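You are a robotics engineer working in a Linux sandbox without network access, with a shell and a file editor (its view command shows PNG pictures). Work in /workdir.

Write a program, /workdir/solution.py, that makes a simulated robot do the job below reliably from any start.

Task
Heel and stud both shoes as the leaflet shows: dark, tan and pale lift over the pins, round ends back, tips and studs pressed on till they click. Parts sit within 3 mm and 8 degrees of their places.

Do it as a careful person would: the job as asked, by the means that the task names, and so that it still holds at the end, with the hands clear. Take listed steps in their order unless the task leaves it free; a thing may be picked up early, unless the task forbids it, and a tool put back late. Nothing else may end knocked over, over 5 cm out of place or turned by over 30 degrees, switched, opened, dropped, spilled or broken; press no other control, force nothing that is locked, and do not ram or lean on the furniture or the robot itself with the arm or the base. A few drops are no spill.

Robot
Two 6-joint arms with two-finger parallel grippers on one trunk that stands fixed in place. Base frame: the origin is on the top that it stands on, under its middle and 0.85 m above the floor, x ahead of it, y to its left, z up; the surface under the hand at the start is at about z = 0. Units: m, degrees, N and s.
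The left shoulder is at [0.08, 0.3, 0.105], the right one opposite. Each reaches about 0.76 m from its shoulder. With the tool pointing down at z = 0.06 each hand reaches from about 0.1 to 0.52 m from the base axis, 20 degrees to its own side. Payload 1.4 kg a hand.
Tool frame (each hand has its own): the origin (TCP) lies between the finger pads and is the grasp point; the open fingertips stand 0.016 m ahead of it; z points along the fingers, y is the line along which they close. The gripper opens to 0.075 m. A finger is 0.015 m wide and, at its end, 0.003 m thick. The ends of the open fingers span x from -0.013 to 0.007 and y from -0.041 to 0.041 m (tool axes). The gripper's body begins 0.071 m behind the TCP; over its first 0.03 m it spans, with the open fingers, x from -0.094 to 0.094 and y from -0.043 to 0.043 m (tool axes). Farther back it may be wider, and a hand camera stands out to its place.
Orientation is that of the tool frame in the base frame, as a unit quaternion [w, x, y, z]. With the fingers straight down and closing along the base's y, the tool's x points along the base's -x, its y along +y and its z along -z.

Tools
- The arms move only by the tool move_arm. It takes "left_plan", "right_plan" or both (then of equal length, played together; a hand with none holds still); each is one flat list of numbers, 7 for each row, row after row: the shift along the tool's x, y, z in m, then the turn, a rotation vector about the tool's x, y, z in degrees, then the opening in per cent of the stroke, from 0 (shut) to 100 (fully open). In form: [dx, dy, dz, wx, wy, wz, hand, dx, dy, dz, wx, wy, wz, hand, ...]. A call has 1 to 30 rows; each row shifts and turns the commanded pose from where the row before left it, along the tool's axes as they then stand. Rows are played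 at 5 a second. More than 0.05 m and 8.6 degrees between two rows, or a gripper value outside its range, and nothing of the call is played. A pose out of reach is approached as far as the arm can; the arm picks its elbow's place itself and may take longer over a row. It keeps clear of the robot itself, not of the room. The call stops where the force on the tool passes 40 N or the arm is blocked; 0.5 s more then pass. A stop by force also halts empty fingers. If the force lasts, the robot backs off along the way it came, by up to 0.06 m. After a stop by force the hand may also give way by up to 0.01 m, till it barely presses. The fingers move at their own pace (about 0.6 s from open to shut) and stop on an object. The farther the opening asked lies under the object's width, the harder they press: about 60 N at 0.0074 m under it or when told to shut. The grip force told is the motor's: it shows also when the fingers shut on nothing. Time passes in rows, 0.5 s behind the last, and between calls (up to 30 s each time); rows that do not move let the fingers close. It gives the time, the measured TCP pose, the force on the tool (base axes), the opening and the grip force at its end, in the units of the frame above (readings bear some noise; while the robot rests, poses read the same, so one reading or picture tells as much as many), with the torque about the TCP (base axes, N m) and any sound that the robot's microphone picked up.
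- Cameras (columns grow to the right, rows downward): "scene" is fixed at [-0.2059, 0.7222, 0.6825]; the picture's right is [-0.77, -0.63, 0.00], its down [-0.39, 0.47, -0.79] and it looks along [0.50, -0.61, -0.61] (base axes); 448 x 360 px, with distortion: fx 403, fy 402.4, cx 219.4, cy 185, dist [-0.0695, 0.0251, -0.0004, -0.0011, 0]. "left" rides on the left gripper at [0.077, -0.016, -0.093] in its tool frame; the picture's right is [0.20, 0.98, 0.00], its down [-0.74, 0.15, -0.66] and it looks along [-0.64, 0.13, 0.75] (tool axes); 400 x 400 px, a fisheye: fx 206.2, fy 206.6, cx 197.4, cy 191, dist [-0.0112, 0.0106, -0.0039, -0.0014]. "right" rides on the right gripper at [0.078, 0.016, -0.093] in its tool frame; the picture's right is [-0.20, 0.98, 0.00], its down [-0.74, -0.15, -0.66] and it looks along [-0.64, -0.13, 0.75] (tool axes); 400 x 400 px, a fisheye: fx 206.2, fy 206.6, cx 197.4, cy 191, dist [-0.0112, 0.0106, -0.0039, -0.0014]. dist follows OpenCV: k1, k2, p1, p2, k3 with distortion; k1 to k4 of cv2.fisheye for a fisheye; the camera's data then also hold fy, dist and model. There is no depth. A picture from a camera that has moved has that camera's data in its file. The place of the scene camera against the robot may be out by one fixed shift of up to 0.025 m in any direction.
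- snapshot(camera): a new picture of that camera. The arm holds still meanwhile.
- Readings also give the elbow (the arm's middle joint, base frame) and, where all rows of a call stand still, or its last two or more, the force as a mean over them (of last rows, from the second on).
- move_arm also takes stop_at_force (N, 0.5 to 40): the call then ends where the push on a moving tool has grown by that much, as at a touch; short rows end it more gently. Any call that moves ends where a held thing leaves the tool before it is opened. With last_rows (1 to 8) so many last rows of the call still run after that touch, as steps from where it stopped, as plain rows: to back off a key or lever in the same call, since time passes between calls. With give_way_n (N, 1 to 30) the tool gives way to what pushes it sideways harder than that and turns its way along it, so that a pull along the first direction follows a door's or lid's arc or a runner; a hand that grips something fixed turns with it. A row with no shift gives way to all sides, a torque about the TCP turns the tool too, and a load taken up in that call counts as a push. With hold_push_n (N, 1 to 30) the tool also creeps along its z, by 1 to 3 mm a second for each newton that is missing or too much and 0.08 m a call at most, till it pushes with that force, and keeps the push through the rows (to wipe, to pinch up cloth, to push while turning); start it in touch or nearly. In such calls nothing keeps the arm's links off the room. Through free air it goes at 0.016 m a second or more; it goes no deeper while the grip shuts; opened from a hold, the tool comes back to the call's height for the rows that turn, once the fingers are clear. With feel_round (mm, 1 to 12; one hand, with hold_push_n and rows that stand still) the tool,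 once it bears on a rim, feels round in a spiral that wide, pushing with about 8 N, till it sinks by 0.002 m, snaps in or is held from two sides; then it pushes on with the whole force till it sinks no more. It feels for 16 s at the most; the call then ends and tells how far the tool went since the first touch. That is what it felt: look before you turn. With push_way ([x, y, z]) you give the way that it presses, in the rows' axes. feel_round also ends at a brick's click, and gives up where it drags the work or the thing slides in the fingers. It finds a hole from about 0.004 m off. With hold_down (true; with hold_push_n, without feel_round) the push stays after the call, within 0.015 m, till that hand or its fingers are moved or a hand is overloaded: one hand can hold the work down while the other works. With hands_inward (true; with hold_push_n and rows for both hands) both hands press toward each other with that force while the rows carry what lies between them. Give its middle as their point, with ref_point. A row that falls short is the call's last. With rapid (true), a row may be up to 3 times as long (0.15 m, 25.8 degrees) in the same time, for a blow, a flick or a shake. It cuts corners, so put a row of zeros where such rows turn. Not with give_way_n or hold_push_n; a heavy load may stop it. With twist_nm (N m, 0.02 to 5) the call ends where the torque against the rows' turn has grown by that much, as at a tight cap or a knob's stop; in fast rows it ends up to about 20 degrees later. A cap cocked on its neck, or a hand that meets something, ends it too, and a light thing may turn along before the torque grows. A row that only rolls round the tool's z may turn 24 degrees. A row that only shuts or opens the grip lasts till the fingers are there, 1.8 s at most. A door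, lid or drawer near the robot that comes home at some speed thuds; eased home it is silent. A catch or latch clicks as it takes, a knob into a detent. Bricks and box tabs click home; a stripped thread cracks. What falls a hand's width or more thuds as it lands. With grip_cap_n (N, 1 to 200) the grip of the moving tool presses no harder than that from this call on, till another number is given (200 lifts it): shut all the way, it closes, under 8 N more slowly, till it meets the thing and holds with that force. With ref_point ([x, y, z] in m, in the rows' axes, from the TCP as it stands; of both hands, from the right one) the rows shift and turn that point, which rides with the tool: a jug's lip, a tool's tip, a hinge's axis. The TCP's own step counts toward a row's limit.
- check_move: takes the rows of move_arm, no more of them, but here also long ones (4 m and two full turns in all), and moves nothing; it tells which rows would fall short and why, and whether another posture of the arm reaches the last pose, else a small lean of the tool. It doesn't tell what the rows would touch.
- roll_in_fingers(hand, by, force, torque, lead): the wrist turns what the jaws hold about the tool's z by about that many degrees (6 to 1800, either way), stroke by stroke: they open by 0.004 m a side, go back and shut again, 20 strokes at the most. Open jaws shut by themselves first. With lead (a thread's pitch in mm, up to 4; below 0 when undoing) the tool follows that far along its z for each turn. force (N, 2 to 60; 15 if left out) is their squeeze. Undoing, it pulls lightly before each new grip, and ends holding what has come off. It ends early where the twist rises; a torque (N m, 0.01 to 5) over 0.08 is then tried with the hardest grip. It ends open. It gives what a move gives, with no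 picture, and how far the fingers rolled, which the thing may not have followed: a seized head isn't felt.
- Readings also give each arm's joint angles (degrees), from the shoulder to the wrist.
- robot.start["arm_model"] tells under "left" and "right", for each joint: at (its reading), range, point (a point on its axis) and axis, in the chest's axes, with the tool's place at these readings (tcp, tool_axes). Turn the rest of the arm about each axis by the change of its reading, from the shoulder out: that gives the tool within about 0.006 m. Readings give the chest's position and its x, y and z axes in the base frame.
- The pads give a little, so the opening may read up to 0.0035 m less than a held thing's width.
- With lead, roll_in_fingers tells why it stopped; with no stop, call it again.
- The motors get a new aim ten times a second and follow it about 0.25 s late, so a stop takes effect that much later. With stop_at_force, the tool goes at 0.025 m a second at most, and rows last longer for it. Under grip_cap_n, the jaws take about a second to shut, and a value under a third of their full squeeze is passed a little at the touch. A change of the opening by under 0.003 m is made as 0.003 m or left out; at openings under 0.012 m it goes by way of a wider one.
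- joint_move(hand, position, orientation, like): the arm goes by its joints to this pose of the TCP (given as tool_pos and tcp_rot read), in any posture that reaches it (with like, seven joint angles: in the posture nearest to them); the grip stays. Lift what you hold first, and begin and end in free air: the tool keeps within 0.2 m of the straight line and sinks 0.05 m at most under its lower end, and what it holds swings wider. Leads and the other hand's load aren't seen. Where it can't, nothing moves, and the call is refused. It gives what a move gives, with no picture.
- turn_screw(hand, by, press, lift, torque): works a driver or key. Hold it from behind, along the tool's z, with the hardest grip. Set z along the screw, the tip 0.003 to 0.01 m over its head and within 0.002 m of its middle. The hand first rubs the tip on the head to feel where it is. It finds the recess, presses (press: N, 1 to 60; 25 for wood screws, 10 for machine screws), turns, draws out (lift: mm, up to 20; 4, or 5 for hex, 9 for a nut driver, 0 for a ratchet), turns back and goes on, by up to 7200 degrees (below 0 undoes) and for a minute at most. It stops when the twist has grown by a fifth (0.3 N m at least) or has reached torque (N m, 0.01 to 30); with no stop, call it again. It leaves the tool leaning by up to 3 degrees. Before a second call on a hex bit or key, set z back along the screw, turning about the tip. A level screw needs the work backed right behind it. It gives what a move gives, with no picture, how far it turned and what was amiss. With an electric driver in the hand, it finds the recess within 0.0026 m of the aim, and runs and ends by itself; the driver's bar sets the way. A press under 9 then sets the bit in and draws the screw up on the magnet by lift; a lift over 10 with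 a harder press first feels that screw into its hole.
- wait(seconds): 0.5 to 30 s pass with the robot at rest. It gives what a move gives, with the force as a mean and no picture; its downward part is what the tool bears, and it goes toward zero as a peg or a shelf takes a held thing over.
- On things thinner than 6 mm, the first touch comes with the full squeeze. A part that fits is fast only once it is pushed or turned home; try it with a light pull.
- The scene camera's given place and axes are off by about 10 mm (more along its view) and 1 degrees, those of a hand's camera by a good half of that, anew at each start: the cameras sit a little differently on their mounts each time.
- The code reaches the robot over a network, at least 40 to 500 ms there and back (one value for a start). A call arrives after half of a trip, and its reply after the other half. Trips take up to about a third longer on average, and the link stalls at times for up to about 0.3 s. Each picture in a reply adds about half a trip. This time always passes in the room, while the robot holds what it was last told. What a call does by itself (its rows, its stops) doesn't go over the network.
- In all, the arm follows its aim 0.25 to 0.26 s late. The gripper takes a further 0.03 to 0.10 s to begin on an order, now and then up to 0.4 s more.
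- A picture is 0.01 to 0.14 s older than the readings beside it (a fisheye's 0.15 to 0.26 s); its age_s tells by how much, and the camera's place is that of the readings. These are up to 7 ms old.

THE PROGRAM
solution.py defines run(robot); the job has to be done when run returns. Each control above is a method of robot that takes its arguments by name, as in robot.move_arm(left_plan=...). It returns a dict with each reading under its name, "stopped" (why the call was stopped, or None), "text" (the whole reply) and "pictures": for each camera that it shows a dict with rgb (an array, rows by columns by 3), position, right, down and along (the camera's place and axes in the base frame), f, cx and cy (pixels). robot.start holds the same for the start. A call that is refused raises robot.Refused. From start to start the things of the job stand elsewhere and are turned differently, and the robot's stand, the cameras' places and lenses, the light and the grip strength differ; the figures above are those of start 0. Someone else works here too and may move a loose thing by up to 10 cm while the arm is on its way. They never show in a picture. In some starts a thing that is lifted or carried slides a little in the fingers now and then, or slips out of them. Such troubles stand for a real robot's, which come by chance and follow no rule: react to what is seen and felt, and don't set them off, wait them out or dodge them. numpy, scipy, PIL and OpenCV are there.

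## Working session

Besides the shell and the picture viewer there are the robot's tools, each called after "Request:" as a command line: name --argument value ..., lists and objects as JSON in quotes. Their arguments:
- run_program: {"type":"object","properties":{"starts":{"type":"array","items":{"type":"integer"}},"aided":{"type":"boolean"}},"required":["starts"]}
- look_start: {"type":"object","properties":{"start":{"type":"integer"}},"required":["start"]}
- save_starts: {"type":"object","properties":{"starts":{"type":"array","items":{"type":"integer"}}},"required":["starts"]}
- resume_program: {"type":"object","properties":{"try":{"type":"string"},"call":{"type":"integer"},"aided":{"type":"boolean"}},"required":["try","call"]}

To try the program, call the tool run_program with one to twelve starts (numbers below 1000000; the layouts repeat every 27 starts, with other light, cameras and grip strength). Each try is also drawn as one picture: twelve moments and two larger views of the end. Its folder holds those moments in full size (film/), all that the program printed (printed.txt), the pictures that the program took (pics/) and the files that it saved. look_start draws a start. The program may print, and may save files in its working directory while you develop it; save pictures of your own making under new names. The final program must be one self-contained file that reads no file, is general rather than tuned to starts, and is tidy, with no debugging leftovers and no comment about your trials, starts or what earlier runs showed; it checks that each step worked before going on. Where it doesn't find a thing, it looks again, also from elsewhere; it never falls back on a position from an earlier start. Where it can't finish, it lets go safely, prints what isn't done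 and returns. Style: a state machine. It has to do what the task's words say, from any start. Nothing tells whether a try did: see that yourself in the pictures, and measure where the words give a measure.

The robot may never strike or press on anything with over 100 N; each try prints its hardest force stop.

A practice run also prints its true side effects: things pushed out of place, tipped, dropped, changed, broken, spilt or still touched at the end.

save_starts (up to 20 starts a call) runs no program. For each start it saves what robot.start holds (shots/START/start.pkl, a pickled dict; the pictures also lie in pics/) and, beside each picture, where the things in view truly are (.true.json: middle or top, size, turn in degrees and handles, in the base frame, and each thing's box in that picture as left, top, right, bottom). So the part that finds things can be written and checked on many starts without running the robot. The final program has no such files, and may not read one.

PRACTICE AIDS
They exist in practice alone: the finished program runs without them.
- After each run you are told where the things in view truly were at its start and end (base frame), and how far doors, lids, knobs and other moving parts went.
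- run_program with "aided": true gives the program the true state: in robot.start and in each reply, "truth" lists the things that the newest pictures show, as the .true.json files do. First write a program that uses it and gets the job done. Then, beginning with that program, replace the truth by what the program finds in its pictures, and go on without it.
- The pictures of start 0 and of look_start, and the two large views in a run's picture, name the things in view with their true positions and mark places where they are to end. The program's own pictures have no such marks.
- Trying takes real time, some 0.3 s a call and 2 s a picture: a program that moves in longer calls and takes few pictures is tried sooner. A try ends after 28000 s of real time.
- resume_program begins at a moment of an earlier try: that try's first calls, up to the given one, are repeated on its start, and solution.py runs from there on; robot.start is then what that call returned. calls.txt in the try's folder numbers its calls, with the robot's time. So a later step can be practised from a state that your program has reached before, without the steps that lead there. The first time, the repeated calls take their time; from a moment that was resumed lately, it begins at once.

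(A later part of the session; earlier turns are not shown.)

```bash
cd /workdir && cat src/j_work.py
```

```text
# ---------------------------------------------------------------------------- handling the parts

class Work:
    """What an arm does with its parts.  `held` is the pose in the tool's frame of the part in its fingers."""
    REGRIP, HARD = 30, 400

    def __init__(self, robot, side, jack):
        self.arm, self.jack = Arm(robot, side), jack
        self.bench, self.belief = Bench(self.arm, jack), self.arm.belief
        self.part = self.held = self.tracked = self.place = None

    def pose(self, p, heading, lean):
        """A tool pose given for the left arm, mirrored for the right one."""
        sign = self.arm.chain.sign
        return tool_pose(np.multiply(p, [1, sign, 1]), heading * sign, lean)

    def prepare(self, place):
        self.place = place

    @property
    def target(self):
        """The pose in the room that the next part is to have."""
        return self.belief.thing(Belief.JACK) @ self.place

    def sight(self, slot, shape, view, share, free=None):
        """Fit a shape where it is expected, and learn from the fit if it is a good one."""
        arm = self.arm
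        fit = Sighting(view, shape, *self.belief.expect(slot, arm.q, arm.way), free)
        good = fit.share > share and fit.count >= 12 and fit.surprise < 6
        if good:
            self.belief.learn(slot, arm.q, arm.way, fit.Z, fit.information, fit.pull)
            view.pose = arm.camera
        return good

    def see_jack(self, view):
        free = view.free
        if self.held is not None:
            free = free & ~view.cover(apply(inv(self.belief.mount()) @ self.held, self.part.shape.corners), 4)
        for _ in range(2):
            if self.sight(Belief.JACK, self.jack, view, 0.55, free):
                self.bench.to_jack = inv(self.belief.thing(Belief.JACK))
                return True
            self.belief.loosen(Belief.JACK, [4, 4, 0, 0, 0, 1])
        return False

    def find_jack(self, view):
        guess = pose(p=[255, 30, 0])
        for T in placings(view, self.jack, [moved(guess, [0, 0, 0, 0, 0, yaw]) for yaw in range(-20, 21, 4)],
                          square(108, 4), 3.0)[:4]:
            self.belief.place(Belief.JACK, T, [15, 15, 0.1, 0.05, 0.05, 4])
            if self.sight(Belief.JACK, self.jack, view, 0.65):
                self.bench.to_jack = inv(self.belief.thing(Belief.JACK))
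                return True
        return False

    def take_stock(self, view):
        """Bring the list of loose parts up to date with a picture."""
        bench, eye = self.bench, view.pose[:3, 3]
        missed = list(bench.parts)
        for new in self.detect(TopView(view)):
            if (self.jack.hides(apply(bench.to_jack, [new.middle]), apply(bench.to_jack, eye), 20)[0]
                    or any(new.overlaps(other) for other in bench.parts if other not in missed)):
                continue
            apart = [length(np.cross(old.middle - eye, unit(new.middle - eye))) + 99 * (old.shape is not new.shape)
                     for old in missed]
            if min(apart, default=99) < 0.4 * new.shape.radius + 10:
                old = missed.pop(int(np.argmin(apart)))
                old.seen, old.plain = min(old.seen + 1, 3), old.plain or new.plain
                self.merge(old, new, view)
            else:
                bench.parts.append(new)
        for part in missed:
            around = part.middle + (part.shape.radius + 8) * CIRCLE
            if any(part.overlaps(other) for other in bench.parts if other not in missed):
                part.seen = 0
            elif view.at(around)[1].all() and unit(eye - part.middle)[2] > 0.7:
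                part.seen -= 1
        bench.parts = [part for part in bench.parts if part.seen > 0]

    def track(self, part):
        """Let the filter follow this part."""
        if part is self.tracked and length(self.belief.thing(Belief.PART)[:3, 3] - part.T[:3, 3]) < 3:
            self.belief.loosen(Belief.PART, [1, 1, 0.5, 1, 1, 1])
        else:
            self.belief.place(Belief.PART, part.T, [5, 5, 5, 3, 3, 4])
        self.tracked = part

    def settle(self, part):
        """Use what is known of the height at which a part rests."""

    def lay(self, part, settled):
        """List the part that the fingers have just let go."""
        part.T, part.seen, part.bad_grips, self.held = settled, 3, [], None
        self.bench.enter(part)

    def grip_cost(self, part, grip):
        T, held = self.grip_pose(part, grip)
        opening, floor = self.opening(part.shape, held), self.bottom(part.shape, part.T) + 6
        cost = self.bench.cost(T, opening, part, floor)
        if cost < np.inf:
            cost += self.bench.cost(shifted(T, 50 * UP), opening, part)
        likeness = [abs(wrapped(grip[0] - bad[0])) / 2 + abs(grip[1] - bad[1]) for bad in part.bad_grips]
        return cost + sum(max(25 - gap, 0) for gap in likeness), held

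    def plan(self, part, thorough=True):
        """The grips of a part with what each costs till the part can be fitted, the cheapest first."""
        plans, onward = [], {}
        options = sorted(((cost + extra, grip, held) for grip, extra in self.grips(part)
                          for cost, held in [self.grip_cost(part, grip)] if cost < self.HARD), key=lambda x: x[0])
        direct = min((cost for cost, _, held in options if self.ready(held)), default=np.inf)
        for cost, grip, held in options:
            if self.ready(held) and (cost == direct or cost < self.REGRIP):
                plans.append((cost, grip))
            elif cost + self.REGRIP < direct:
                key = tuple(np.round(self.grip_key(held)))
                if key not in onward:
                    ways = self.ways_down(part, held) if thorough else [(self.stages(held) * self.REGRIP,)]
                    onward[key] = ways[0][0] if ways else np.inf
                plans.append((cost + self.REGRIP + onward[key], grip))
        return sorted((plan for plan in plans if plan[0] < self.HARD), key=lambda plan: plan[0])

    def ways_down(self, part, held):
        """Cost, tool pose and resulting pose for each way to lay a held part down, the best first."""
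        ways, opening = [], self.opening(part.shape, held)
        for spot in self.bench.spots(part, part.shape.radius + 14):
            radial = bearing(spot - self.arm.chain.base)
            for released, settled, grips, extra in self.lay_downs(part.shape, held, spot, radial):
                T = released @ inv(held)
                cost = extra + self.bench.cost(T, opening, part, spot[2] + 6) + length(spot - part.middle) / 40
                if cost < self.HARD:
                    retakes = (self.grip_pose(Part(part.shape, settled), grip)[0] for grip in grips)
                    cost += min(self.bench.cost(retake, opening, part, spot[2] + 6) for retake in retakes)
                    ways.append((cost, T, settled))
        return sorted((way for way in ways if way[0] < self.HARD), key=lambda way: way[0])

    def load(self):
        return [] if self.held is None else apply(self.held, self.part.shape.corners[::6])

    def grips_part(self):
        """Whether the fingers stand as far apart as the held part is wide."""
        return abs(self.arm.opening - self.width(self.part.shape, self.held) + 1) < 5

    @staticmethod
    def width(shape, held):
        return np.ptp(apply(held, shape.corners)[:, 1])

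    def opening(self, shape, held):
        return min(self.width(shape, held) + 17, Hand.STROKE)

    @staticmethod
    def bottom(shape, T):
        points = np.vstack([shape.corners, STEM_END]) if shape is STUD else shape.corners
        return apply(T, points)[:, 2].min()

    def check(self):
        """Look at the held part and the shoes.  False if the part is gone or has turned too far to be fitted."""
        view = self.arm.look()
        if not self.measure(view):
            return False
        self.see_jack(view)
        return self.ready(self.held, 5)

    def servo(self, aim, near_enough):
        """Bring the held part to aim(), a pose in the room, looking after each move."""
        for _ in range(4):
            self.arm.steer(aim() @ inv(self.held), 4)
            if not self.check():
                return False
            if near_enough(difference(self.arm.tool @ self.held, aim())):
                break
        return True


class HeelWork(Work):
    """The lifts and tips: gripped lengthwise, and slid onto the pins from the left."""
    SQUEEZE = 30

    @staticmethod
    def detect(top):
        return [Part(shape, T) for shape, T in top.heels()]

    @staticmethod
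    def merge(old, new, view):
        if length(new.middle - view.pose[:3, 3]) < 280 or length(new.middle - old.middle) > 12:
            old.T = new.T

    def locate(self, part, view):
        if not self.sight(Belief.PART, part.shape, view, 0.6):
            return False
        part.T = self.belief.thing(Belief.PART)
        return part.shape in (heel_kinds(view, part.T) or HEELS)

    @staticmethod
    def grips(part):
        leans = (20, 0), (10, 4), (0, 12), (-12, 20), (-25, 30)
        return [((heading, lean), extra) for heading in (-90, 0, 90, 180) for lean, extra in leans]

    @staticmethod
    def grip_pose(part, grip):
        """The tool's pose for a grip, and the part's pose in the tool's frame."""
        (heading, lean), shape, T = grip, part.shape, part.T
        if angle(T[:3, 2], UP) < 5:
            T = pose(rot(UP * bearing(T[:3, 0])), T[:3, 3])
        pinch = Hand.pinch(lean, 2.4 if shape is TIP else 3.3)
        local = tool_pose(shape.middle if heading % 180 else 6 * X, heading, lean, pinch)
        return T @ local, inv(local)

    @staticmethod
    def ready(held, slack=0):
        return held[1, 0] > 0.9 and 2 - slack < np.arcsin(-held[0, 2]) / RAD < 32 + slack

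    @staticmethod
    def grip_key(held):
        return np.r_[held[1, :2], 5 * held[0, 2]]

    @staticmethod
    def stages(held):
        return 0.3

    @staticmethod
    def lay_downs(shape, held, spot, radial):
        for yaw in radial + 90 + np.arange(-90, 91, 15):
            T = pose(rot(UP * yaw), spot + UP * shape.height / 2 - rot(UP * yaw) @ shape.middle)
            yield T, T, [(-90, 20)], 0

    def measure(self, view):
        """Find the held part in a picture: first where it was, then as if it had slid."""
        to_camera = inv(self.belief.mount())
        turn = np.kron(np.eye(2), to_camera[:3, :3])
        fits = []
        for spread in ([0.6, 0.4, 0.6, 0.5, 1.2, 0.5], [4, 1, 4, 2, 8, 2]):
            covariance = turn @ np.diag(np.square(spread)) @ turn.T
            fits.append(Sighting(view, self.part.shape, to_camera @ self.held, covariance))
            if fits[0].share > 0.85 and fits[0].surprise < 4:
                break
        fit = fits[-1] if fits[-1].share > fits[0].share + 0.08 else fits[0]
        if fit.share > 0.6:
            self.held = inv(to_camera) @ fit.Z
        return self.grips_part()

    @property
    def on_pins(self):
        """How far above its place the part stands when it rests on the pins' ends."""
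        return Jack.PIN_TOP + self.part.shape.height / 2 - self.place[2, 3]

    @property
    def above(self):
        return (self.arm.tool @ self.held - self.target)[2, 3]

    def hover(self, height, miss=(0, 0)):
        return shifted(self.target, [miss[1], miss[0], self.on_pins + height])

    def thread(self, miss):
        """Lower the part onto the pins, aiming off by `miss`.  True if it went on."""
        arm, tip = self.arm, self.part.shape is TIP
        if not self.servo(lambda: self.hover(4, miss),
                          lambda off: length(off[:2]) < 0.9 and abs(off[2]) < 2.5 and length(off[3:]) < 2.5):
            return False
        arm.rise(self.on_pins - self.above - (6 if tip else 9), 2.5)
        if self.above > self.on_pins - (2 if tip else 5.5):
            arm.wobble(self.held[:3, 3], 3.5, 2)
        if not tip:
            if self.above > self.on_pins - 4.5:
                return False
            arm.rise(-self.above - 3, 6)
            if self.above > 2:
                arm.wobble(self.held[:3, 3], 6, 1.5)
        if not self.check():
            return False
        off = difference(arm.tool @ self.held, self.target)
        return length(off[:2]) < 3.2 and off[2] < (3 if tip else 5) and length(off[3:]) < 8

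    def in_place(self, view):
        shape = self.part.shape
        fit = Sighting(view, shape, *in_camera(view, self.target, [1.5, 1.5, 2, 2, 2, 3]))
        off = difference(view.pose @ fit.Z, self.target)
        return shape in heel_kinds(view, view.pose @ fit.Z) and length(off[:3]) < 4 and length(off[3:]) < 8

    def tap_pose(self):
        return apply(self.target, self.part.shape.middle + UP * self.part.shape.height / 2), -90, 12


class StudWork(Work):
    """The studs: gripped by the head at a slant, and dragged over the sole till the stem drops into its hole.

    A stud rests on its stem, on stem and rim, on its side or on its head: RESTS are those tilts.
    """
    SQUEEZE, SLANT = 55, 35
    RESTS = np.array([0, 42, 90, 180])
    LEANS = {0: 35, 42: -7, 90: -15, 180: -30}
    TILTS = np.arccos(-Outline.AXES[:, 2]) / RAD
    ODDNESS = np.minimum(np.abs(TILTS[:, None] - RESTS) / 1.5 + [0, 2, 2, 2], 9).min(1)
    least_lean = 28

    def prepare(self, place):
        """Also find the least lean of the hand with which the arm reaches this hole."""
        super().prepare(place)
        hole, ahead = self.mouth()
        postures = ((lean, self.belief.joints(tool_pose(hole + 5 * UP, bearing(ahead), lean, Hand.pinch(35, 3))))
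                    for lean in range(28, 42))
        self.least_lean = next((lean for lean, q in postures if q is not None and q[2] > 36), 42)

    def detect(self, top):
        parts = []
        for outline in top.studs():
            parts.append(Part(STUD, pose(p=outline.centre)))
            parts[-1].plain = outline.agreed >= 27
            self.project(parts[-1], outline)
        return parts

    def merge(self, old, new, view):
        if new.outline.toward[2] > 0.7 and old is not self.tracked:
            self.project(old, new.outline)

    def orient(self, part, outline):
        """Add an outline to what is known of where a stud's stem points, and give the weights of the axes."""
        part.outline = outline
        part.evidence = np.minimum(part.evidence - np.min(part.evidence), 14) + outline.cost
        weights = Outline.weights(self.ODDNESS + part.evidence)
        stem = unit(weights @ Outline.AXES)
        tilt = angle(stem, -UP)
        rest = self.RESTS[np.abs(self.RESTS - tilt).argmin()]
        part.T = stud_pose(part.middle, self.tilted(rest if abs(rest - tilt) < 14 else tilt, bearing(stem)))
        return weights

    def project(self, part, outline):
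        """Put a stud where its line of sight meets the height at which it rests."""
        centre = self.orient(part, outline) @ outline.centres
        height = part.T[2, 3] - self.bottom(STUD, part.T) + 8 * (self.bench.ground.beside(centre)[0] < 0)
        part.T[:3, 3] = centre + outline.toward * (height - centre[2]) / outline.toward[2]

    @staticmethod
    def tilted(tilt, heading):
        return compass(heading) * np.sin(tilt * RAD) - UP * np.cos(tilt * RAD)

    def lay(self, part, settled):
        super().lay(part, settled)
        part.evidence = (np.arccos(np.clip(Outline.AXES @ -settled[:3, 2], -1, 1)) / RAD / 12) ** 2

    def locate(self, part, view):
        arm, outline = self.arm, Outline(view, view.pose, part.middle, 7)
        if outline.agreed < 15:
            return False
        centre, information = outline.information(self.orient(part, outline))
        seen, turn = inv(view.pose) @ pose(p=centre), view.pose[:3, :3]
        information = turn.T @ information @ turn
        expected, covariance = self.belief.expect(Belief.PART, arm.q, arm.way)
        gap = (seen - expected)[:3, 3]
        moved_off = gap @ np.linalg.solve(covariance[:3, :3] + np.linalg.inv(information), gap) > 16
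        self.belief.loosen(Belief.PART, np.r_[np.full(3, 6 if moved_off else 0.15), 0, 0, 0])
        self.belief.learn(Belief.PART, arm.q, arm.way, seen, np.pad(information, (0, 3)))
        part.T[:3, 3] = self.belief.thing(Belief.PART)[:3, 3]
        return True

    def settle(self, part):
        """Use that a stud lies on the table, on the rack's plate or in one of the rack's holes."""
        on_plate = np.clip(-self.bench.ground.beside(part.middle)[0] / 10, -1, 1)
        heights = part.T[2, 3] - self.bottom(STUD, part.T) + np.array([0, 8, 12, 6])
        self.belief.rest(heights, [0.7, 0.7, 0.7, 8], np.array([5, 5, 10, 6]) + on_plate * np.array([5, -5, -5, 0]))
        part.T[:3, 3] = self.belief.thing(Belief.PART)[:3, 3]

    def grips(self, part):
        stem = -part.T[:3, 2]
        tilt = angle(stem, -UP)
        skews = {bearing(stem) + turn: abs(wrapped(2 * turn)) / 2 * np.sin(tilt * RAD) ** 2 for turn in range(0, 360, 12)}
        direct = max(self.SLANT, self.least_lean) - round(tilt)
        leans = {-30, -15, 5, 20, 35, max(direct, -30)}
        return [((heading, lean), 0.6 * skew + (tilt < 66) * abs(lean - direct) / 4)
                for heading, skew in skews.items() if skew < 12.5 for lean in leans]

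    @staticmethod
    def grip_pose(part, grip):
        """The tool's pose for a grip, and the stud's pose in the tool's frame once the fingers have squared it."""
        heading, lean = grip
        depth = np.interp(angle(part.T[:3, 2], UP), [45, 90, 180], [2.9, 5, 3.8])
        T = tool_pose(part.middle, heading, lean, Hand.pinch(lean, depth))
        held = inv(T) @ part.T
        return T, stud_pose(held[:3, 3], unit(-held[:3, 2] * [1, 0, 1]))

    @staticmethod
    def slant(held):
        """The angle from the fingers to the stem, toward the camera."""
        return np.arctan2(-held[0, 2], -held[2, 2]) / RAD

    def ready(self, held, slack=0):
        return self.least_lean - 5 - slack < self.slant(held) < 46 + slack

    def grip_key(self, held):
        return [self.slant(held) / 10]

    def stages(self, held):
        return 1.3 * (abs(self.slant(held)) > 95) + 0.3

    @staticmethod
    def width(shape, held):
        return 18

    def lay_downs(self, shape, held, spot, radial):
        slant = self.slant(held)
        for tilt, slack, extra in ((0, 4, 5), (42, 16, 0), (90, 24, 1.2 * self.REGRIP), (180, 20, 2.4 * self.REGRIP)):
            for side in (1, -1):
                ideal = wrapped(slant - side * tilt)
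                lean = np.clip(ideal, -20, 38)
                if abs(lean - ideal) > slack or side < 0 and tilt % 180 == 0:
                    continue
                for heading in radial + np.arange(-100, 101, 25):
                    released = tool_pose(spot, heading, lean, held[:3, 3]) @ held
                    released = shifted(released, UP * (spot[2] - self.bottom(shape, released)))
                    onward = radial + np.array([0, 70, -70]) if tilt % 180 == 0 else [heading + 90 - 90 * side]
                    settled = stud_pose(released[:3, 3], self.tilted(tilt, onward[0] + 180))
                    settled = shifted(settled, UP * (spot[2] - self.bottom(shape, settled)))
                    yield released, settled, [(way, self.LEANS[tilt]) for way in onward], extra + abs(lean - ideal) / 3

    def measure(self, view):
        """Find the held stud in a picture: first where it was, then as if it had slid."""
        outline, prior = Outline(view, self.belief.mount(), self.held[:3, 3], 2), np.diag([1.2, 0.6, 1.2]) ** 2
        if outline.agreed < 13:
            slid = [Outline(view, self.belief.mount(), self.held[:3, 3] + way * UP, 2) for way in (-10, -7, -4, 4)]
            slid = max(slid, key=lambda other: other.agreed)
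            if slid.agreed > max(outline.agreed + 2, 10):
                outline, prior = slid, np.diag([4, 0.6, 4]) ** 2
        if outline.agreed >= 9:
            turned = np.arccos(np.clip(Outline.AXES @ -self.held[:3, 2], -1, 1)) / RAD
            weights = Outline.weights(outline.cost + np.minimum((turned / 4) ** 2, 4 + turned / 4) + 99 * (turned > 35)
                                      + (Outline.AXES[:, 1] / 0.06) ** 2)
            centre, information = outline.information(weights)
            before = np.clip(self.held[:3, 3], [-20, -0.7, -20], [20, 0.7, 20])
            centre = before + np.linalg.solve(information + np.linalg.inv(prior), information @ (centre - before))
            self.held = stud_pose(centre, unit((weights @ Outline.AXES) * [1, 0, 1]))
        return self.grips_part()

    def mouth(self):
        """The mouth of the hole, and the level direction from the arm toward it."""
        hole = apply(self.target, -5 * UP)
        return hole, unit((hole - self.arm.chain.base) * [1, 1, 0])

    def hover(self, height, miss=(0, 0)):
        hole, ahead = self.mouth()
        end = hole + (5 + miss[1]) * ahead + miss[0] * np.cross(UP, ahead) + height * UP
        return tool_pose(end, bearing(ahead), min(self.slant(self.held) + 15, 52), apply(self.held, STEM_END)) @ self.held

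    def thread(self, miss):
        """Drag the tilted stem back over its hole and stand it up.  True if it went in."""
        arm, ahead = self.arm, self.mouth()[1]
        side = np.cross(UP, ahead)
        if not self.servo(lambda: self.hover(7, miss),
                          lambda off: abs(off[:3] @ side) < 1.2 and abs(off[:3] @ ahead) < 2.5 and abs(off[2]) < 5):
            return False
        end, slant = apply(self.held, STEM_END), self.slant(self.held)
        arm.rise(self.mouth()[0][2] - apply(arm.tool, end)[2] - 5, 2.5)
        T, aims = arm.chain.fk(arm.q), []
        for k in range(13):
            force = -3.5 * UP - 2 * min(1, k / 4) * ahead + 1.5 * np.cos(90 * k * RAD) * side
            aims.append(arm.pushing(arm.chain.ik(shifted(T, -k * ahead), True), end, force))
        arm.play(aims)
        T, aims = arm.chain.fk(arm.q), []
        swing = angle(arm.tool[:3, 2], -UP) - max(slant + 2, self.least_lean - 2)
        for k in range(14):
            R = rot(side * swing * np.clip((k - 2) / 10, 0, 1)) @ T[:3, :3]
            force = -6 * UP + (k < 13) * (2 * compass(60 * k) - ahead)
            aims.append(arm.pushing(arm.chain.ik(pose(R, apply(T, end) - R @ end), True), end, force))
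        arm.play(aims)
        for again in (True, False):
            if not self.check():
                return False
            off = apply(arm.tool @ self.held, STEM_END) - self.mouth()[0]
            if off[2] < -2.5 and abs(off @ side) < 2.5 and abs(off @ ahead) < 4.5:
                return True
            if not again or length(off[:2]) > 3:
                return False
            arm.wobble(end, 4, 3)

    def in_place(self, view):
        centre = self.target[:3, 3]
        outline = Outline(view, view.pose, centre, 4)
        if outline.agreed < 12:
            return False
        weights = Outline.weights(outline.cost + (self.TILTS / 6) ** 2)
        return length(np.cross(weights @ outline.centres - centre, outline.toward)) < 3

    def tap_pose(self):
        return apply(self.target, 4.5 * UP), bearing(self.mouth()[1]), max(33, self.least_lean + 2)
```

```bash
cd /workdir && cat src/i_bench.py src/h_arm.py
```

```text
# ---------------------------------------------------------------------------- what is in an arm's way

class Part:
    """A loose part and what is known about it."""

    def __init__(self, shape, T):
        self.shape, self.T = shape, T
        self.seen, self.plain = 1, True
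        self.failures, self.bad_grips = 0, []
        self.outline, self.evidence = None, 0

    @property
    def middle(self):
        return apply(self.T, self.shape.middle)

    def overlaps(self, other):
        return length((self.middle - other.middle)[:2]) < self.shape.radius

    def distance(self, points):
        if self.shape is STUD:
            return length(points - self.middle) - 11
        return box_distance(apply(inv(self.T), points), self.shape.low - 5 * UP, self.shape.high + 5 * UP)


class Ground:
    """Map of heights, from colours: bare wood, pale boards, what lies on those, and other things.

    Other things count as low at their rims and as tall farther in; so does what has not been seen.
    The leaflet, ahead on the left, leans back.  The green eyelet press is known by its build:
    PRESS holds its base, table, ram, head, column and lever as boxes, from the base's near corner.
    """
    PITCH = 2
    TOPS, SLOPES = np.array([[8, 0], [18, 0], [40, 0], [900, 0], [900, 0.45]]).T[..., None]
    PRESS = np.array([[0, -120, -20, 238, 0, 21], [16, -112, 0, 116, -8, 43], [53, -72, 0, 77, -48, 215],
                      [42, -85, 106, 238, -35, 174], [148, -87, 0, 225, -33, 205], [75, -78, 170, 170, -42, 255],
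                      [-10, -78, 222, 75, -42, 315], [-125, -80, 280, -10, -40, 395]])

    def __init__(self, open_corners):
        self.points = level_grid(np.arange(-100, 760, self.PITCH), np.arange(-760, 760, self.PITCH), 8)
        size = self.points.shape[:2]
        self.warmth, self.weight, self.green = np.zeros(size), np.zeros(size), np.zeros(size, bool)
        self.footprints = np.zeros(size, np.uint8)
        self.corners = list(open_corners)
        self.open = self.within(self.corners, 45)
        self.rebuild([])

    def cells(self, points):
        cells = np.round((np.asarray(points)[..., :2] - self.points[0, 0, :2]) / self.PITCH).astype(int)
        return np.clip(cells, 0, np.array(self.points.shape[:2]) - 1)

    def within(self, corners, margin):
        mask = np.zeros(self.points.shape[:2], np.uint8)
        cv2.fillConvexPoly(mask, cv2.convexHull(self.cells(corners)[:, ::-1].astype(np.int32)), 1)
        return self.PITCH * depth_in(mask == 0) <= margin

    def add(self, view):
        colour, seen = view.at(self.points)
        red, green, blue = np.moveaxis(colour, -1, 0)
        warmth = (red - blue) / (green + 1)
        steepness = unit(view.pose[:3, 3] - self.points)[..., 2]
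        plain = seen & (steepness > 0.45) & (green > 0.45 * view.light) & (red > 0.92 * green) & (warmth < 0.8)
        self.weight += plain * steepness ** 10
        self.warmth += plain * steepness ** 10 * warmth
        self.green |= seen & (steepness > 0.45) & (green > 1.35 * red) & (green > 0.2 * view.light)

    def find_press(self):
        """The corner of the press's base that points to the robot's middle, or None."""
        green = morph(self.green & (self.weight == 0) & (self.points[..., 1] < -350), cv2.MORPH_OPEN, 3)
        if green.sum() > 600:
            groups = cv2.connectedComponents(morph(green, cv2.MORPH_DILATE, 15).view(np.uint8))[1] * green
            x, y, _ = self.points[groups == np.bincount(groups[green]).argmax()].T
            edge = np.percentile(y, 97)
            corner = np.sort(x[y > edge - 40])[5]
            return np.array([corner, np.sort(y[x < corner + 120])[-12], 0])

    def board(self, warmth, near):
        """Masks of the pale patches with a sharp rim, and of the rectangle round the largest group of them."""
        values, split = warmth[near], 0.33
        for _ in range(5):
            if (values < split).any() and (values > split).any():
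                split = (np.percentile(values[values < split], 30) + np.median(values[values > split])) / 2
        patches = cv2.connectedComponents(morph(near & (warmth < split), cv2.MORPH_OPEN, 5).view(np.uint8))[1]
        pale = np.zeros_like(near)
        for patch in sorted((patches == k + 1 for k in range(patches.max())), key=lambda patch: -patch.sum()):
            rim, level = morph(patch, cv2.MORPH_DILATE, 9) & near & (warmth > split), np.median(warmth[patch])
            if (patch.sum() > 120 and rim.any() and np.median(warmth[rim]) > level + 0.13
                    and abs(level - np.median(warmth[pale if pale.any() else patch])) < 0.05):
                pale |= patch
        if not pale.any():
            return pale, pale
        groups = cv2.connectedComponents(morph(pale, cv2.MORPH_DILATE, 25).view(np.uint8))[1] * pale
        members = self.points[groups == np.bincount(groups[pale]).argmax(), :2]
        return pale, self.within(cv2.boxPoints(cv2.minAreaRect(members.astype(np.float32))), 0)

    def rebuild(self, parts):
        for part in parts:
            radius = int((part.shape.radius + 6) / self.PITCH)
            cv2.circle(self.footprints, self.cells(part.middle)[::-1].tolist(), radius, 1, -1)
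        self.corners += [part.middle[:2] for part in parts if part.seen > 1]
        plain, footprints = self.weight > 0, self.footprints > 0
        warmth = self.warmth / (self.weight + 1e-9)
        pale, board = self.board(warmth, self.within(self.corners, 45) & (self.weight > 0.02))
        level = np.median(warmth[pale]) if pale.any() else 0.15
        cold, wood = plain & (warmth < level + 0.1), morph(plain & (warmth > level + 0.06), cv2.MORPH_OPEN, 5)
        groups = cv2.connectedComponents(wood.view(np.uint8))[1]
        other = ~(board | wood & np.isin(groups, groups[self.open]))
        self.press = self.find_press()
        if self.press is not None:
            other &= ~self.within(self.press[:2] + [[-5, 5], [245, 5], [245, -140], [-5, -140]], 6)
        tall = (self.PITCH * depth_in(other) > 22) & ~self.open & ~footprints
        x, y = self.points[..., 0], self.points[..., 1]
        leaflet = tall & (x > 420) & (y > 60) & (y < 520)
        other = morph(other & ~footprints, cv2.MORPH_OPEN, 9)
        raised = morph(board & ~cold & ~footprints, cv2.MORPH_OPEN, 7)
        self.fields = self.PITCH * np.array([depth_in(~solid) - depth_in(solid)
                                             for solid in (board, raised, other, tall & ~leaflet, leaflet)])

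    def beside(self, points):
        """Level distances of points from the solids of each height."""
        cells = self.cells(points)
        return self.fields[:, cells[..., 0], cells[..., 1]]

    def distance(self, points, floor):
        """Distance of points from the table and from all that is higher than `floor` for each."""
        z = points[:, 2]
        beside = self.beside(points) + self.SLOPES * np.maximum(z - 40, 0)
        above = z - self.TOPS
        distance = np.hypot(np.maximum(beside, 0), np.maximum(above, 0)) + np.minimum(np.maximum(beside, above), 0)
        distance = np.minimum(np.where(self.TOPS > floor, distance, 99).min(0), np.where(floor < 0, z, 99))
        return np.minimum(distance, self.from_press(points))

    def from_press(self, points):
        if self.press is None:
            return np.full(len(points), 999.0)
        return box_distance(points[:, None] - self.press, self.PRESS[:, :3], self.PRESS[:, 3:]).min(1)


class Bench:
    """The table as one arm knows it, and that arm's ways over it."""

    def __init__(self, arm, jack):
        self.arm, self.jack = arm, jack
        self.parts, self.bumps, self.to_jack = [], [], None
        self.ground = Ground([corner[:2] * [1, side] for corner in (arm.chain.base, arm.tool[:3, 3]) for side in (1, -1)])

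    def strike(self, part):
        """Take a part off the list, and with it any entry for the same place."""
        self.parts = [other for other in self.parts if not part.overlaps(other)]

    def enter(self, part):
        self.strike(part)
        self.parts.append(part)

    def distance(self, points, but=None):
        """Distance of points from the robot's stand, the jack and the parts but one."""
        distances = [column_distance(points, [-30, 0], 40, 900)]
        for side in (1, -1):
            distances += [box_distance(points, [20, 300 * side - 105, -20], [105, 300 * side + 105, 12]),
                          column_distance(points, [60, 300 * side], 45, 150)]
        if self.to_jack is None:
            distances.append(box_distance(points, [60, -180, 0], [480, 220, 150]))
        else:
            distances.append(self.jack.distance(apply(self.to_jack, points)))
        return np.min(distances + [part.distance(points) for part in self.parts if part is not but], 0)

    def gaps(self, q, opening, but=None, load=(), floor=-1):
        """Room left round each ball of the hand and its load.  Fingertips may touch what is under `floor`."""
        chain, belief = self.arm.chain, self.arm.belief
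        centres, radii = Hand.balls(opening, chain.sign)
        centres, radii = np.vstack([centres, *load]), np.r_[radii, np.full(len(load), 4)]
        T, joints, _ = chain.links(q + belief.x[Belief.OFFSET])
        motor = joints[4] + 55 * unit((joints[3] - joints[1]) * [1, 1, 0]) - 10 * UP
        points = apply(belief.stand(), np.vstack([apply(T, centres), joints[3:5], motor, 0.7 * joints[3] + 0.3 * joints[2]]))
        floors = np.r_[np.where(centres[:, 2] > -10, floor, -1), -1, -1, -1, -1]
        gaps = np.minimum(self.distance(points, but), self.ground.distance(points, floors)) - np.r_[radii, 45, 45, 40, 40]
        spans = length((apply(T, [[-44, 0, -80], chain.camera[:3, 3]]) - chain.base)[:, :2])
        bumps = [4 * (np.abs(q - bump)[:4].max() - 5) for bump in self.bumps]
        return np.r_[gaps, (spans - [143, 90]) / 2, bumps]

    def cost(self, T, opening, but=None, floor=-1):
        """How bad a tool pose is: infinite out of reach, large where the hand comes near things."""
        q = self.arm.belief.joints(T)
        margin = self.arm.chain.margin(q)
        if margin < 2.5:
            return np.inf
        lack = np.maximum(-self.gaps(q, opening, but, floor=floor), 0)
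        return lack.max() ** 2 + lack.sum() / 4 + 2 * max(7 - margin, 0) + (q[5] / 60) ** 2

    def spots(self, part, room):
        """A few places near a part, well apart, with flat and free ground this far around."""
        points = self.ground.points[::5, ::5].reshape(-1, 3)
        offset = points - self.arm.chain.base
        points = points[(abs(length(offset[:, :2]) - 275) < 85) & (offset[:, 0] > 90)]
        board, *higher = self.ground.beside(points)
        points[:, 2] = 8 * (board < 0)
        free = np.min([abs(board), *higher, self.distance(points + 8 * UP, part), self.ground.from_press(points)], 0)
        rank = (length(points - part.middle) / 10 + 5 * np.maximum(room - free, 0) - np.minimum(free, 2.5 * room) / 3
                + np.maximum(np.abs(points[:, 1]) - 330, 0) / 5)
        spots = []
        for k in np.argsort(rank)[:400]:
            if len(spots) < 4 and free[k] > room - 8 and all(length(points[k] - other) > 60 for other in spots):
                spots.append(points[k])
        return spots

    def travel(self, T, grip=None, but=None, load=()):
        """Go to T: up, across at the lowest height that is clear, and down."""
        arm = self.arm
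        opening = max(arm.opening, grip or 0)
        start, goal = arm.tool, arm.belief.joints(T)
        if arm.chain.margin(goal) < -8:
            raise Stopped('out of reach')
        goal = np.clip(goal, Chain.LOW + 1.5, Chain.HIGH - 1.5)
        best, most = None, -np.inf
        for height in (0, 50, 75, 105, 140, 175, 200, 225, 250):
            ends = [shifted(S, UP * max(height - S[2, 3], 0)) for S in (start, T)]
            rise = arm.line(ends[0], 30, start) if height > start[2, 3] + 3 else [arm.q]
            fall = arm.line(ends[1], 30, T)[::-1] + [goal] if height > T[2, 3] + 3 else [goal]
            across = arm.ramp([rise[-1], fall[0]])
            probes = np.linspace(rise[-1], fall[0], 2 * len(across) + 1)
            gap = min(self.gaps(q, opening, but, load).min() for q in probes)
            if gap > most + 2:
                best, most = rise + across + fall[1:], gap
            if gap > 10:
                break
        try:
            arm.follow(best[:-1] + [goal + 0.3 * (best[-2] - goal), goal], grip)
        except Stopped as stop:
            self.bumps += [arm.q] * stop.struck
            raise
        arm.anchor()
        if np.abs(arm.q - goal).max() > 6:
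            arm.aim = arm.q.copy()
            raise Stopped('fell short')

# ---------------------------------------------------------------------------- moving an arm

class Stopped(Exception):
    """A move ended before its last row."""

    @property
    def struck(self):
        return 'force' in str(self) or 'blocked' in str(self)


class Arm:
    """One arm with its camera.  The joints are soft, so aims lead the wanted readings by their friction."""
    LAG, LAG_PER_LOAD = np.array([[0.22, 0.19, 0.15, 0.36, 0.26, 0.27], [0, 0.08, 0.1, 0.26, 1.2, 0]])
    GIVE = 1 / np.array([64, 64, 64, 8, 8, 8]) / RAD
    ROW_SHIFT, ROW_TURN = 45.0, 8.2

    def __init__(self, robot, side):
        self.robot, self.side = robot, side
        self.chain = Chain(side)
        self.belief = Belief(self.chain)
        self.friction = np.ones(6)
        self.q, self.way = None, np.zeros(6)
        self.grip, self.clicks = Hand.STROKE, 0
        self.read(robot.start)
        self.aim, self.trail = self.q.copy(), [self.q.copy()]

    @property
    def tool(self):
        return self.belief.tool(self.q, self.way)

    @property
    def camera(self):
        return self.tool @ self.belief.mount()

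    def read(self, reply):
        w, x, y, z = reply[self.side + '_tcp_rot']
        place = np.asarray(reply[self.side + '_tool_pos']) * 1000
        self.update(self.chain.ik(pose(Rotation.from_quat([x, y, z, w]).as_matrix(), place), True))
        self.opening = reply[self.side + '_opening'] * 1000
        self.clicks += 'snap' in str(reply.get('heard'))
        self.clock = reply['clock']

    def update(self, q):
        if self.q is not None:
            travel = np.where(np.abs(q - self.q) > 0.1, q - self.q, 0)
            self.way = np.clip(self.way + travel / 0.17, -1, 1)
            self.belief.wander(travel)
        self.q = q

    def look(self, picture=None):
        view = View(picture or self.robot.snapshot(camera=self.side)['pictures'][self.side])
        self.update(self.chain.ik(view.read @ inv(self.chain.camera), True))
        view.pose = self.camera
        for finger in Hand.fingers(self.opening):
            view.free &= ~view.cover(apply(inv(self.belief.mount()), finger), 2)
        return view

    def plan(self, aims):
        poses = [self.chain.fk(q) for q in aims]
        steps = [inv(before) @ after for before, after in zip(poses, poses[1:])]
        return [float(value) for step in steps
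                for value in (*step[:3, 3] / 1000, *rotvec(step[:3, :3]), 100 * self.grip / Hand.STROKE)]

    def play(self, aims, grip=None, **options):
        """Command these joint angles, one a row, and an opening in mm."""
        self.grip = self.grip if grip is None else float(np.clip(grip, 0, Hand.STROKE))
        aims = self.ramp([self.aim, *aims], self.ROW_SHIFT + 4, self.ROW_TURN + 0.3)
        for first in range(0, len(aims), 30):
            rows = [self.aim, *aims[first:first + 30]]
            reply = self.robot.move_arm(**{self.side + '_plan': self.plan(rows)}, **options)
            self.read(reply)
            if reply['stopped']:
                self.trail += rows[1:np.argmin(length(np.array(rows) - self.q))]
                self.aim = self.q.copy()
                raise Stopped(reply['stopped'])
            self.aim, self.trail = rows[-1], self.trail[-90:] + rows[1:]

    def retreat(self, far):
        """Go back along the way that the arm came, till the tool is this far from here."""
        here, back = self.chain.fk(self.q)[:3, 3], [self.aim]
        while self.trail and length(self.chain.fk(back[-1])[:3, 3] - here) < far:
            back.append(self.trail.pop())
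        trail = list(self.trail)
        try:
            self.play(back)
        finally:
            self.trail = trail

    def ramp(self, corners, shift=ROW_SHIFT, turn=ROW_TURN):
        """Joint angles that lead through the corners in steps no longer than given, without the first."""
        rows = []
        for a, b in zip(corners, corners[1:]):
            count = 1
            while True:
                poses = [self.chain.fk(q) for q in np.linspace(a, b, count + 1)]
                steps = np.array([difference(T, S) for S, T in zip(poses, poses[1:])])
                excess = max(length(steps[:, :3]).max() / shift, length(steps[:, 3:]).max() / turn)
                if excess <= 1:
                    break
                count = max(count + 1, int(count * excess))
            rows += list(np.linspace(a, b, count + 1)[1:])
        return rows

    def follow(self, path, grip=None):
        """Make the readings follow a path of joint angles, and come to rest at its end."""
        last, way, lead, aims = self.q, self.way, self.aim - self.q, []
        usual = self.LAG + self.LAG_PER_LOAD * np.abs(self.chain.weight(path[-1]))
        least, spare = self.friction * usual, 0.6 * (np.abs(path[-1] - self.q).max() < 2.5)
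        lag = np.clip(lead, [-least - spare, least], [-least, least + spare])
        for q in path:
            turning = np.abs(q - last) > 0.12
            way = np.where(turning, np.sign(q - last), way)
            last = np.where(turning, q, last)
            lead = np.where(turning, np.where(way > 0, lag[1], lag[0]), lead)
            aims.append(last + lead - self.belief.x[Belief.PLAY] * way * (last != self.q))
        start = self.q
        self.play(aims + aims[-1:], grip)
        seen = np.clip(way * (self.aim - self.q) / usual, 0.2, 1.9)
        self.friction += 0.1 * (seen - self.friction) * ((path[-1] - start) * way > 1)
        self.way = way

    def line(self, T, pace, start=None):
        """Joint angles along the straight way to the true tool pose T."""
        start = self.tool if start is None else start
        d = difference(T, start)
        count = int(max(length(d[:3]) / pace, length(d[3:]) / 7)) + 1
        path = [self.belief.joints(moved(start, d * (k + 1) / count)) for k in range(count)]
        return [np.clip(q, Chain.LOW + 2, Chain.HIGH - 2) for q in path if q is not None] or [self.q]

    def steer(self, T, pace=12.0, grip=None):
        self.follow(self.line(T, pace), grip)

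    def anchor(self):
        """Tie the commanded pose, which drifts from call to call, to the aim again."""
        T = self.chain.fk(self.aim)
        x, y, z, w = Rotation.from_matrix(T[:3, :3]).as_quat()
        try:
            self.read(self.robot.joint_move(hand=self.side, position=(T[:3, 3] / 1000).tolist(),
                                            orientation=[w, x, y, z]))
        except self.robot.Refused:
            pass

    def allows(self, poses):
        """Whether the robot would let the tool pass through these true poses."""
        path = [self.aim] + [self.belief.joints(T) for T in poses]
        if any(q is None for q in path):
            return False
        plan = self.plan([path[0], *np.linspace(path[0], path[1], 4)[1:], *path[2:]])
        try:
            text = self.robot.check_move(**{self.side + '_plan': plan})['text']
        except self.robot.Refused:
            return True
        return not any(f'row {row}:' in text for row in range(3, 3 + len(poses)))

    def pushing(self, q, at, force):
        """The aim that makes the tool point `at` push with a force while the joints stand at q."""
        return q + self.GIVE * self.chain.torques(q, at, force)

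    def rise(self, height, pace=15.0, grip=None):
        self.steer(shifted(self.tool, UP * height), pace, grip)

    def wobble(self, at, down, around):
        """Bear down on the tool point `at` while a sideways force goes round, swelling and fading."""
        forces = [around * min(1, (k + 1) / 4, (12 - k) / 4) * compass(72 * k) - down * UP for k in range(13)]
        self.play([self.pushing(self.q, at, force) for force in forces])

    def press(self, at, most):
        """Press down on the tool point `at`, harder and harder till a click is heard, and ease off."""
        q, clicks = self.q.copy(), self.clicks
        try:
            for force in np.linspace(most / 2, most, 3):
                self.play(self.ramp([self.aim, self.pushing(q, at, -force * UP)], 15, 4))
                if self.clicks > clicks:
                    break
        except Stopped:
            return
        self.play(self.ramp([self.aim, self.pushing(q, at, -2 * UP)], 25, 6))

    def fingers(self, opening, **options):
        self.play([self.aim], opening, **options)
```

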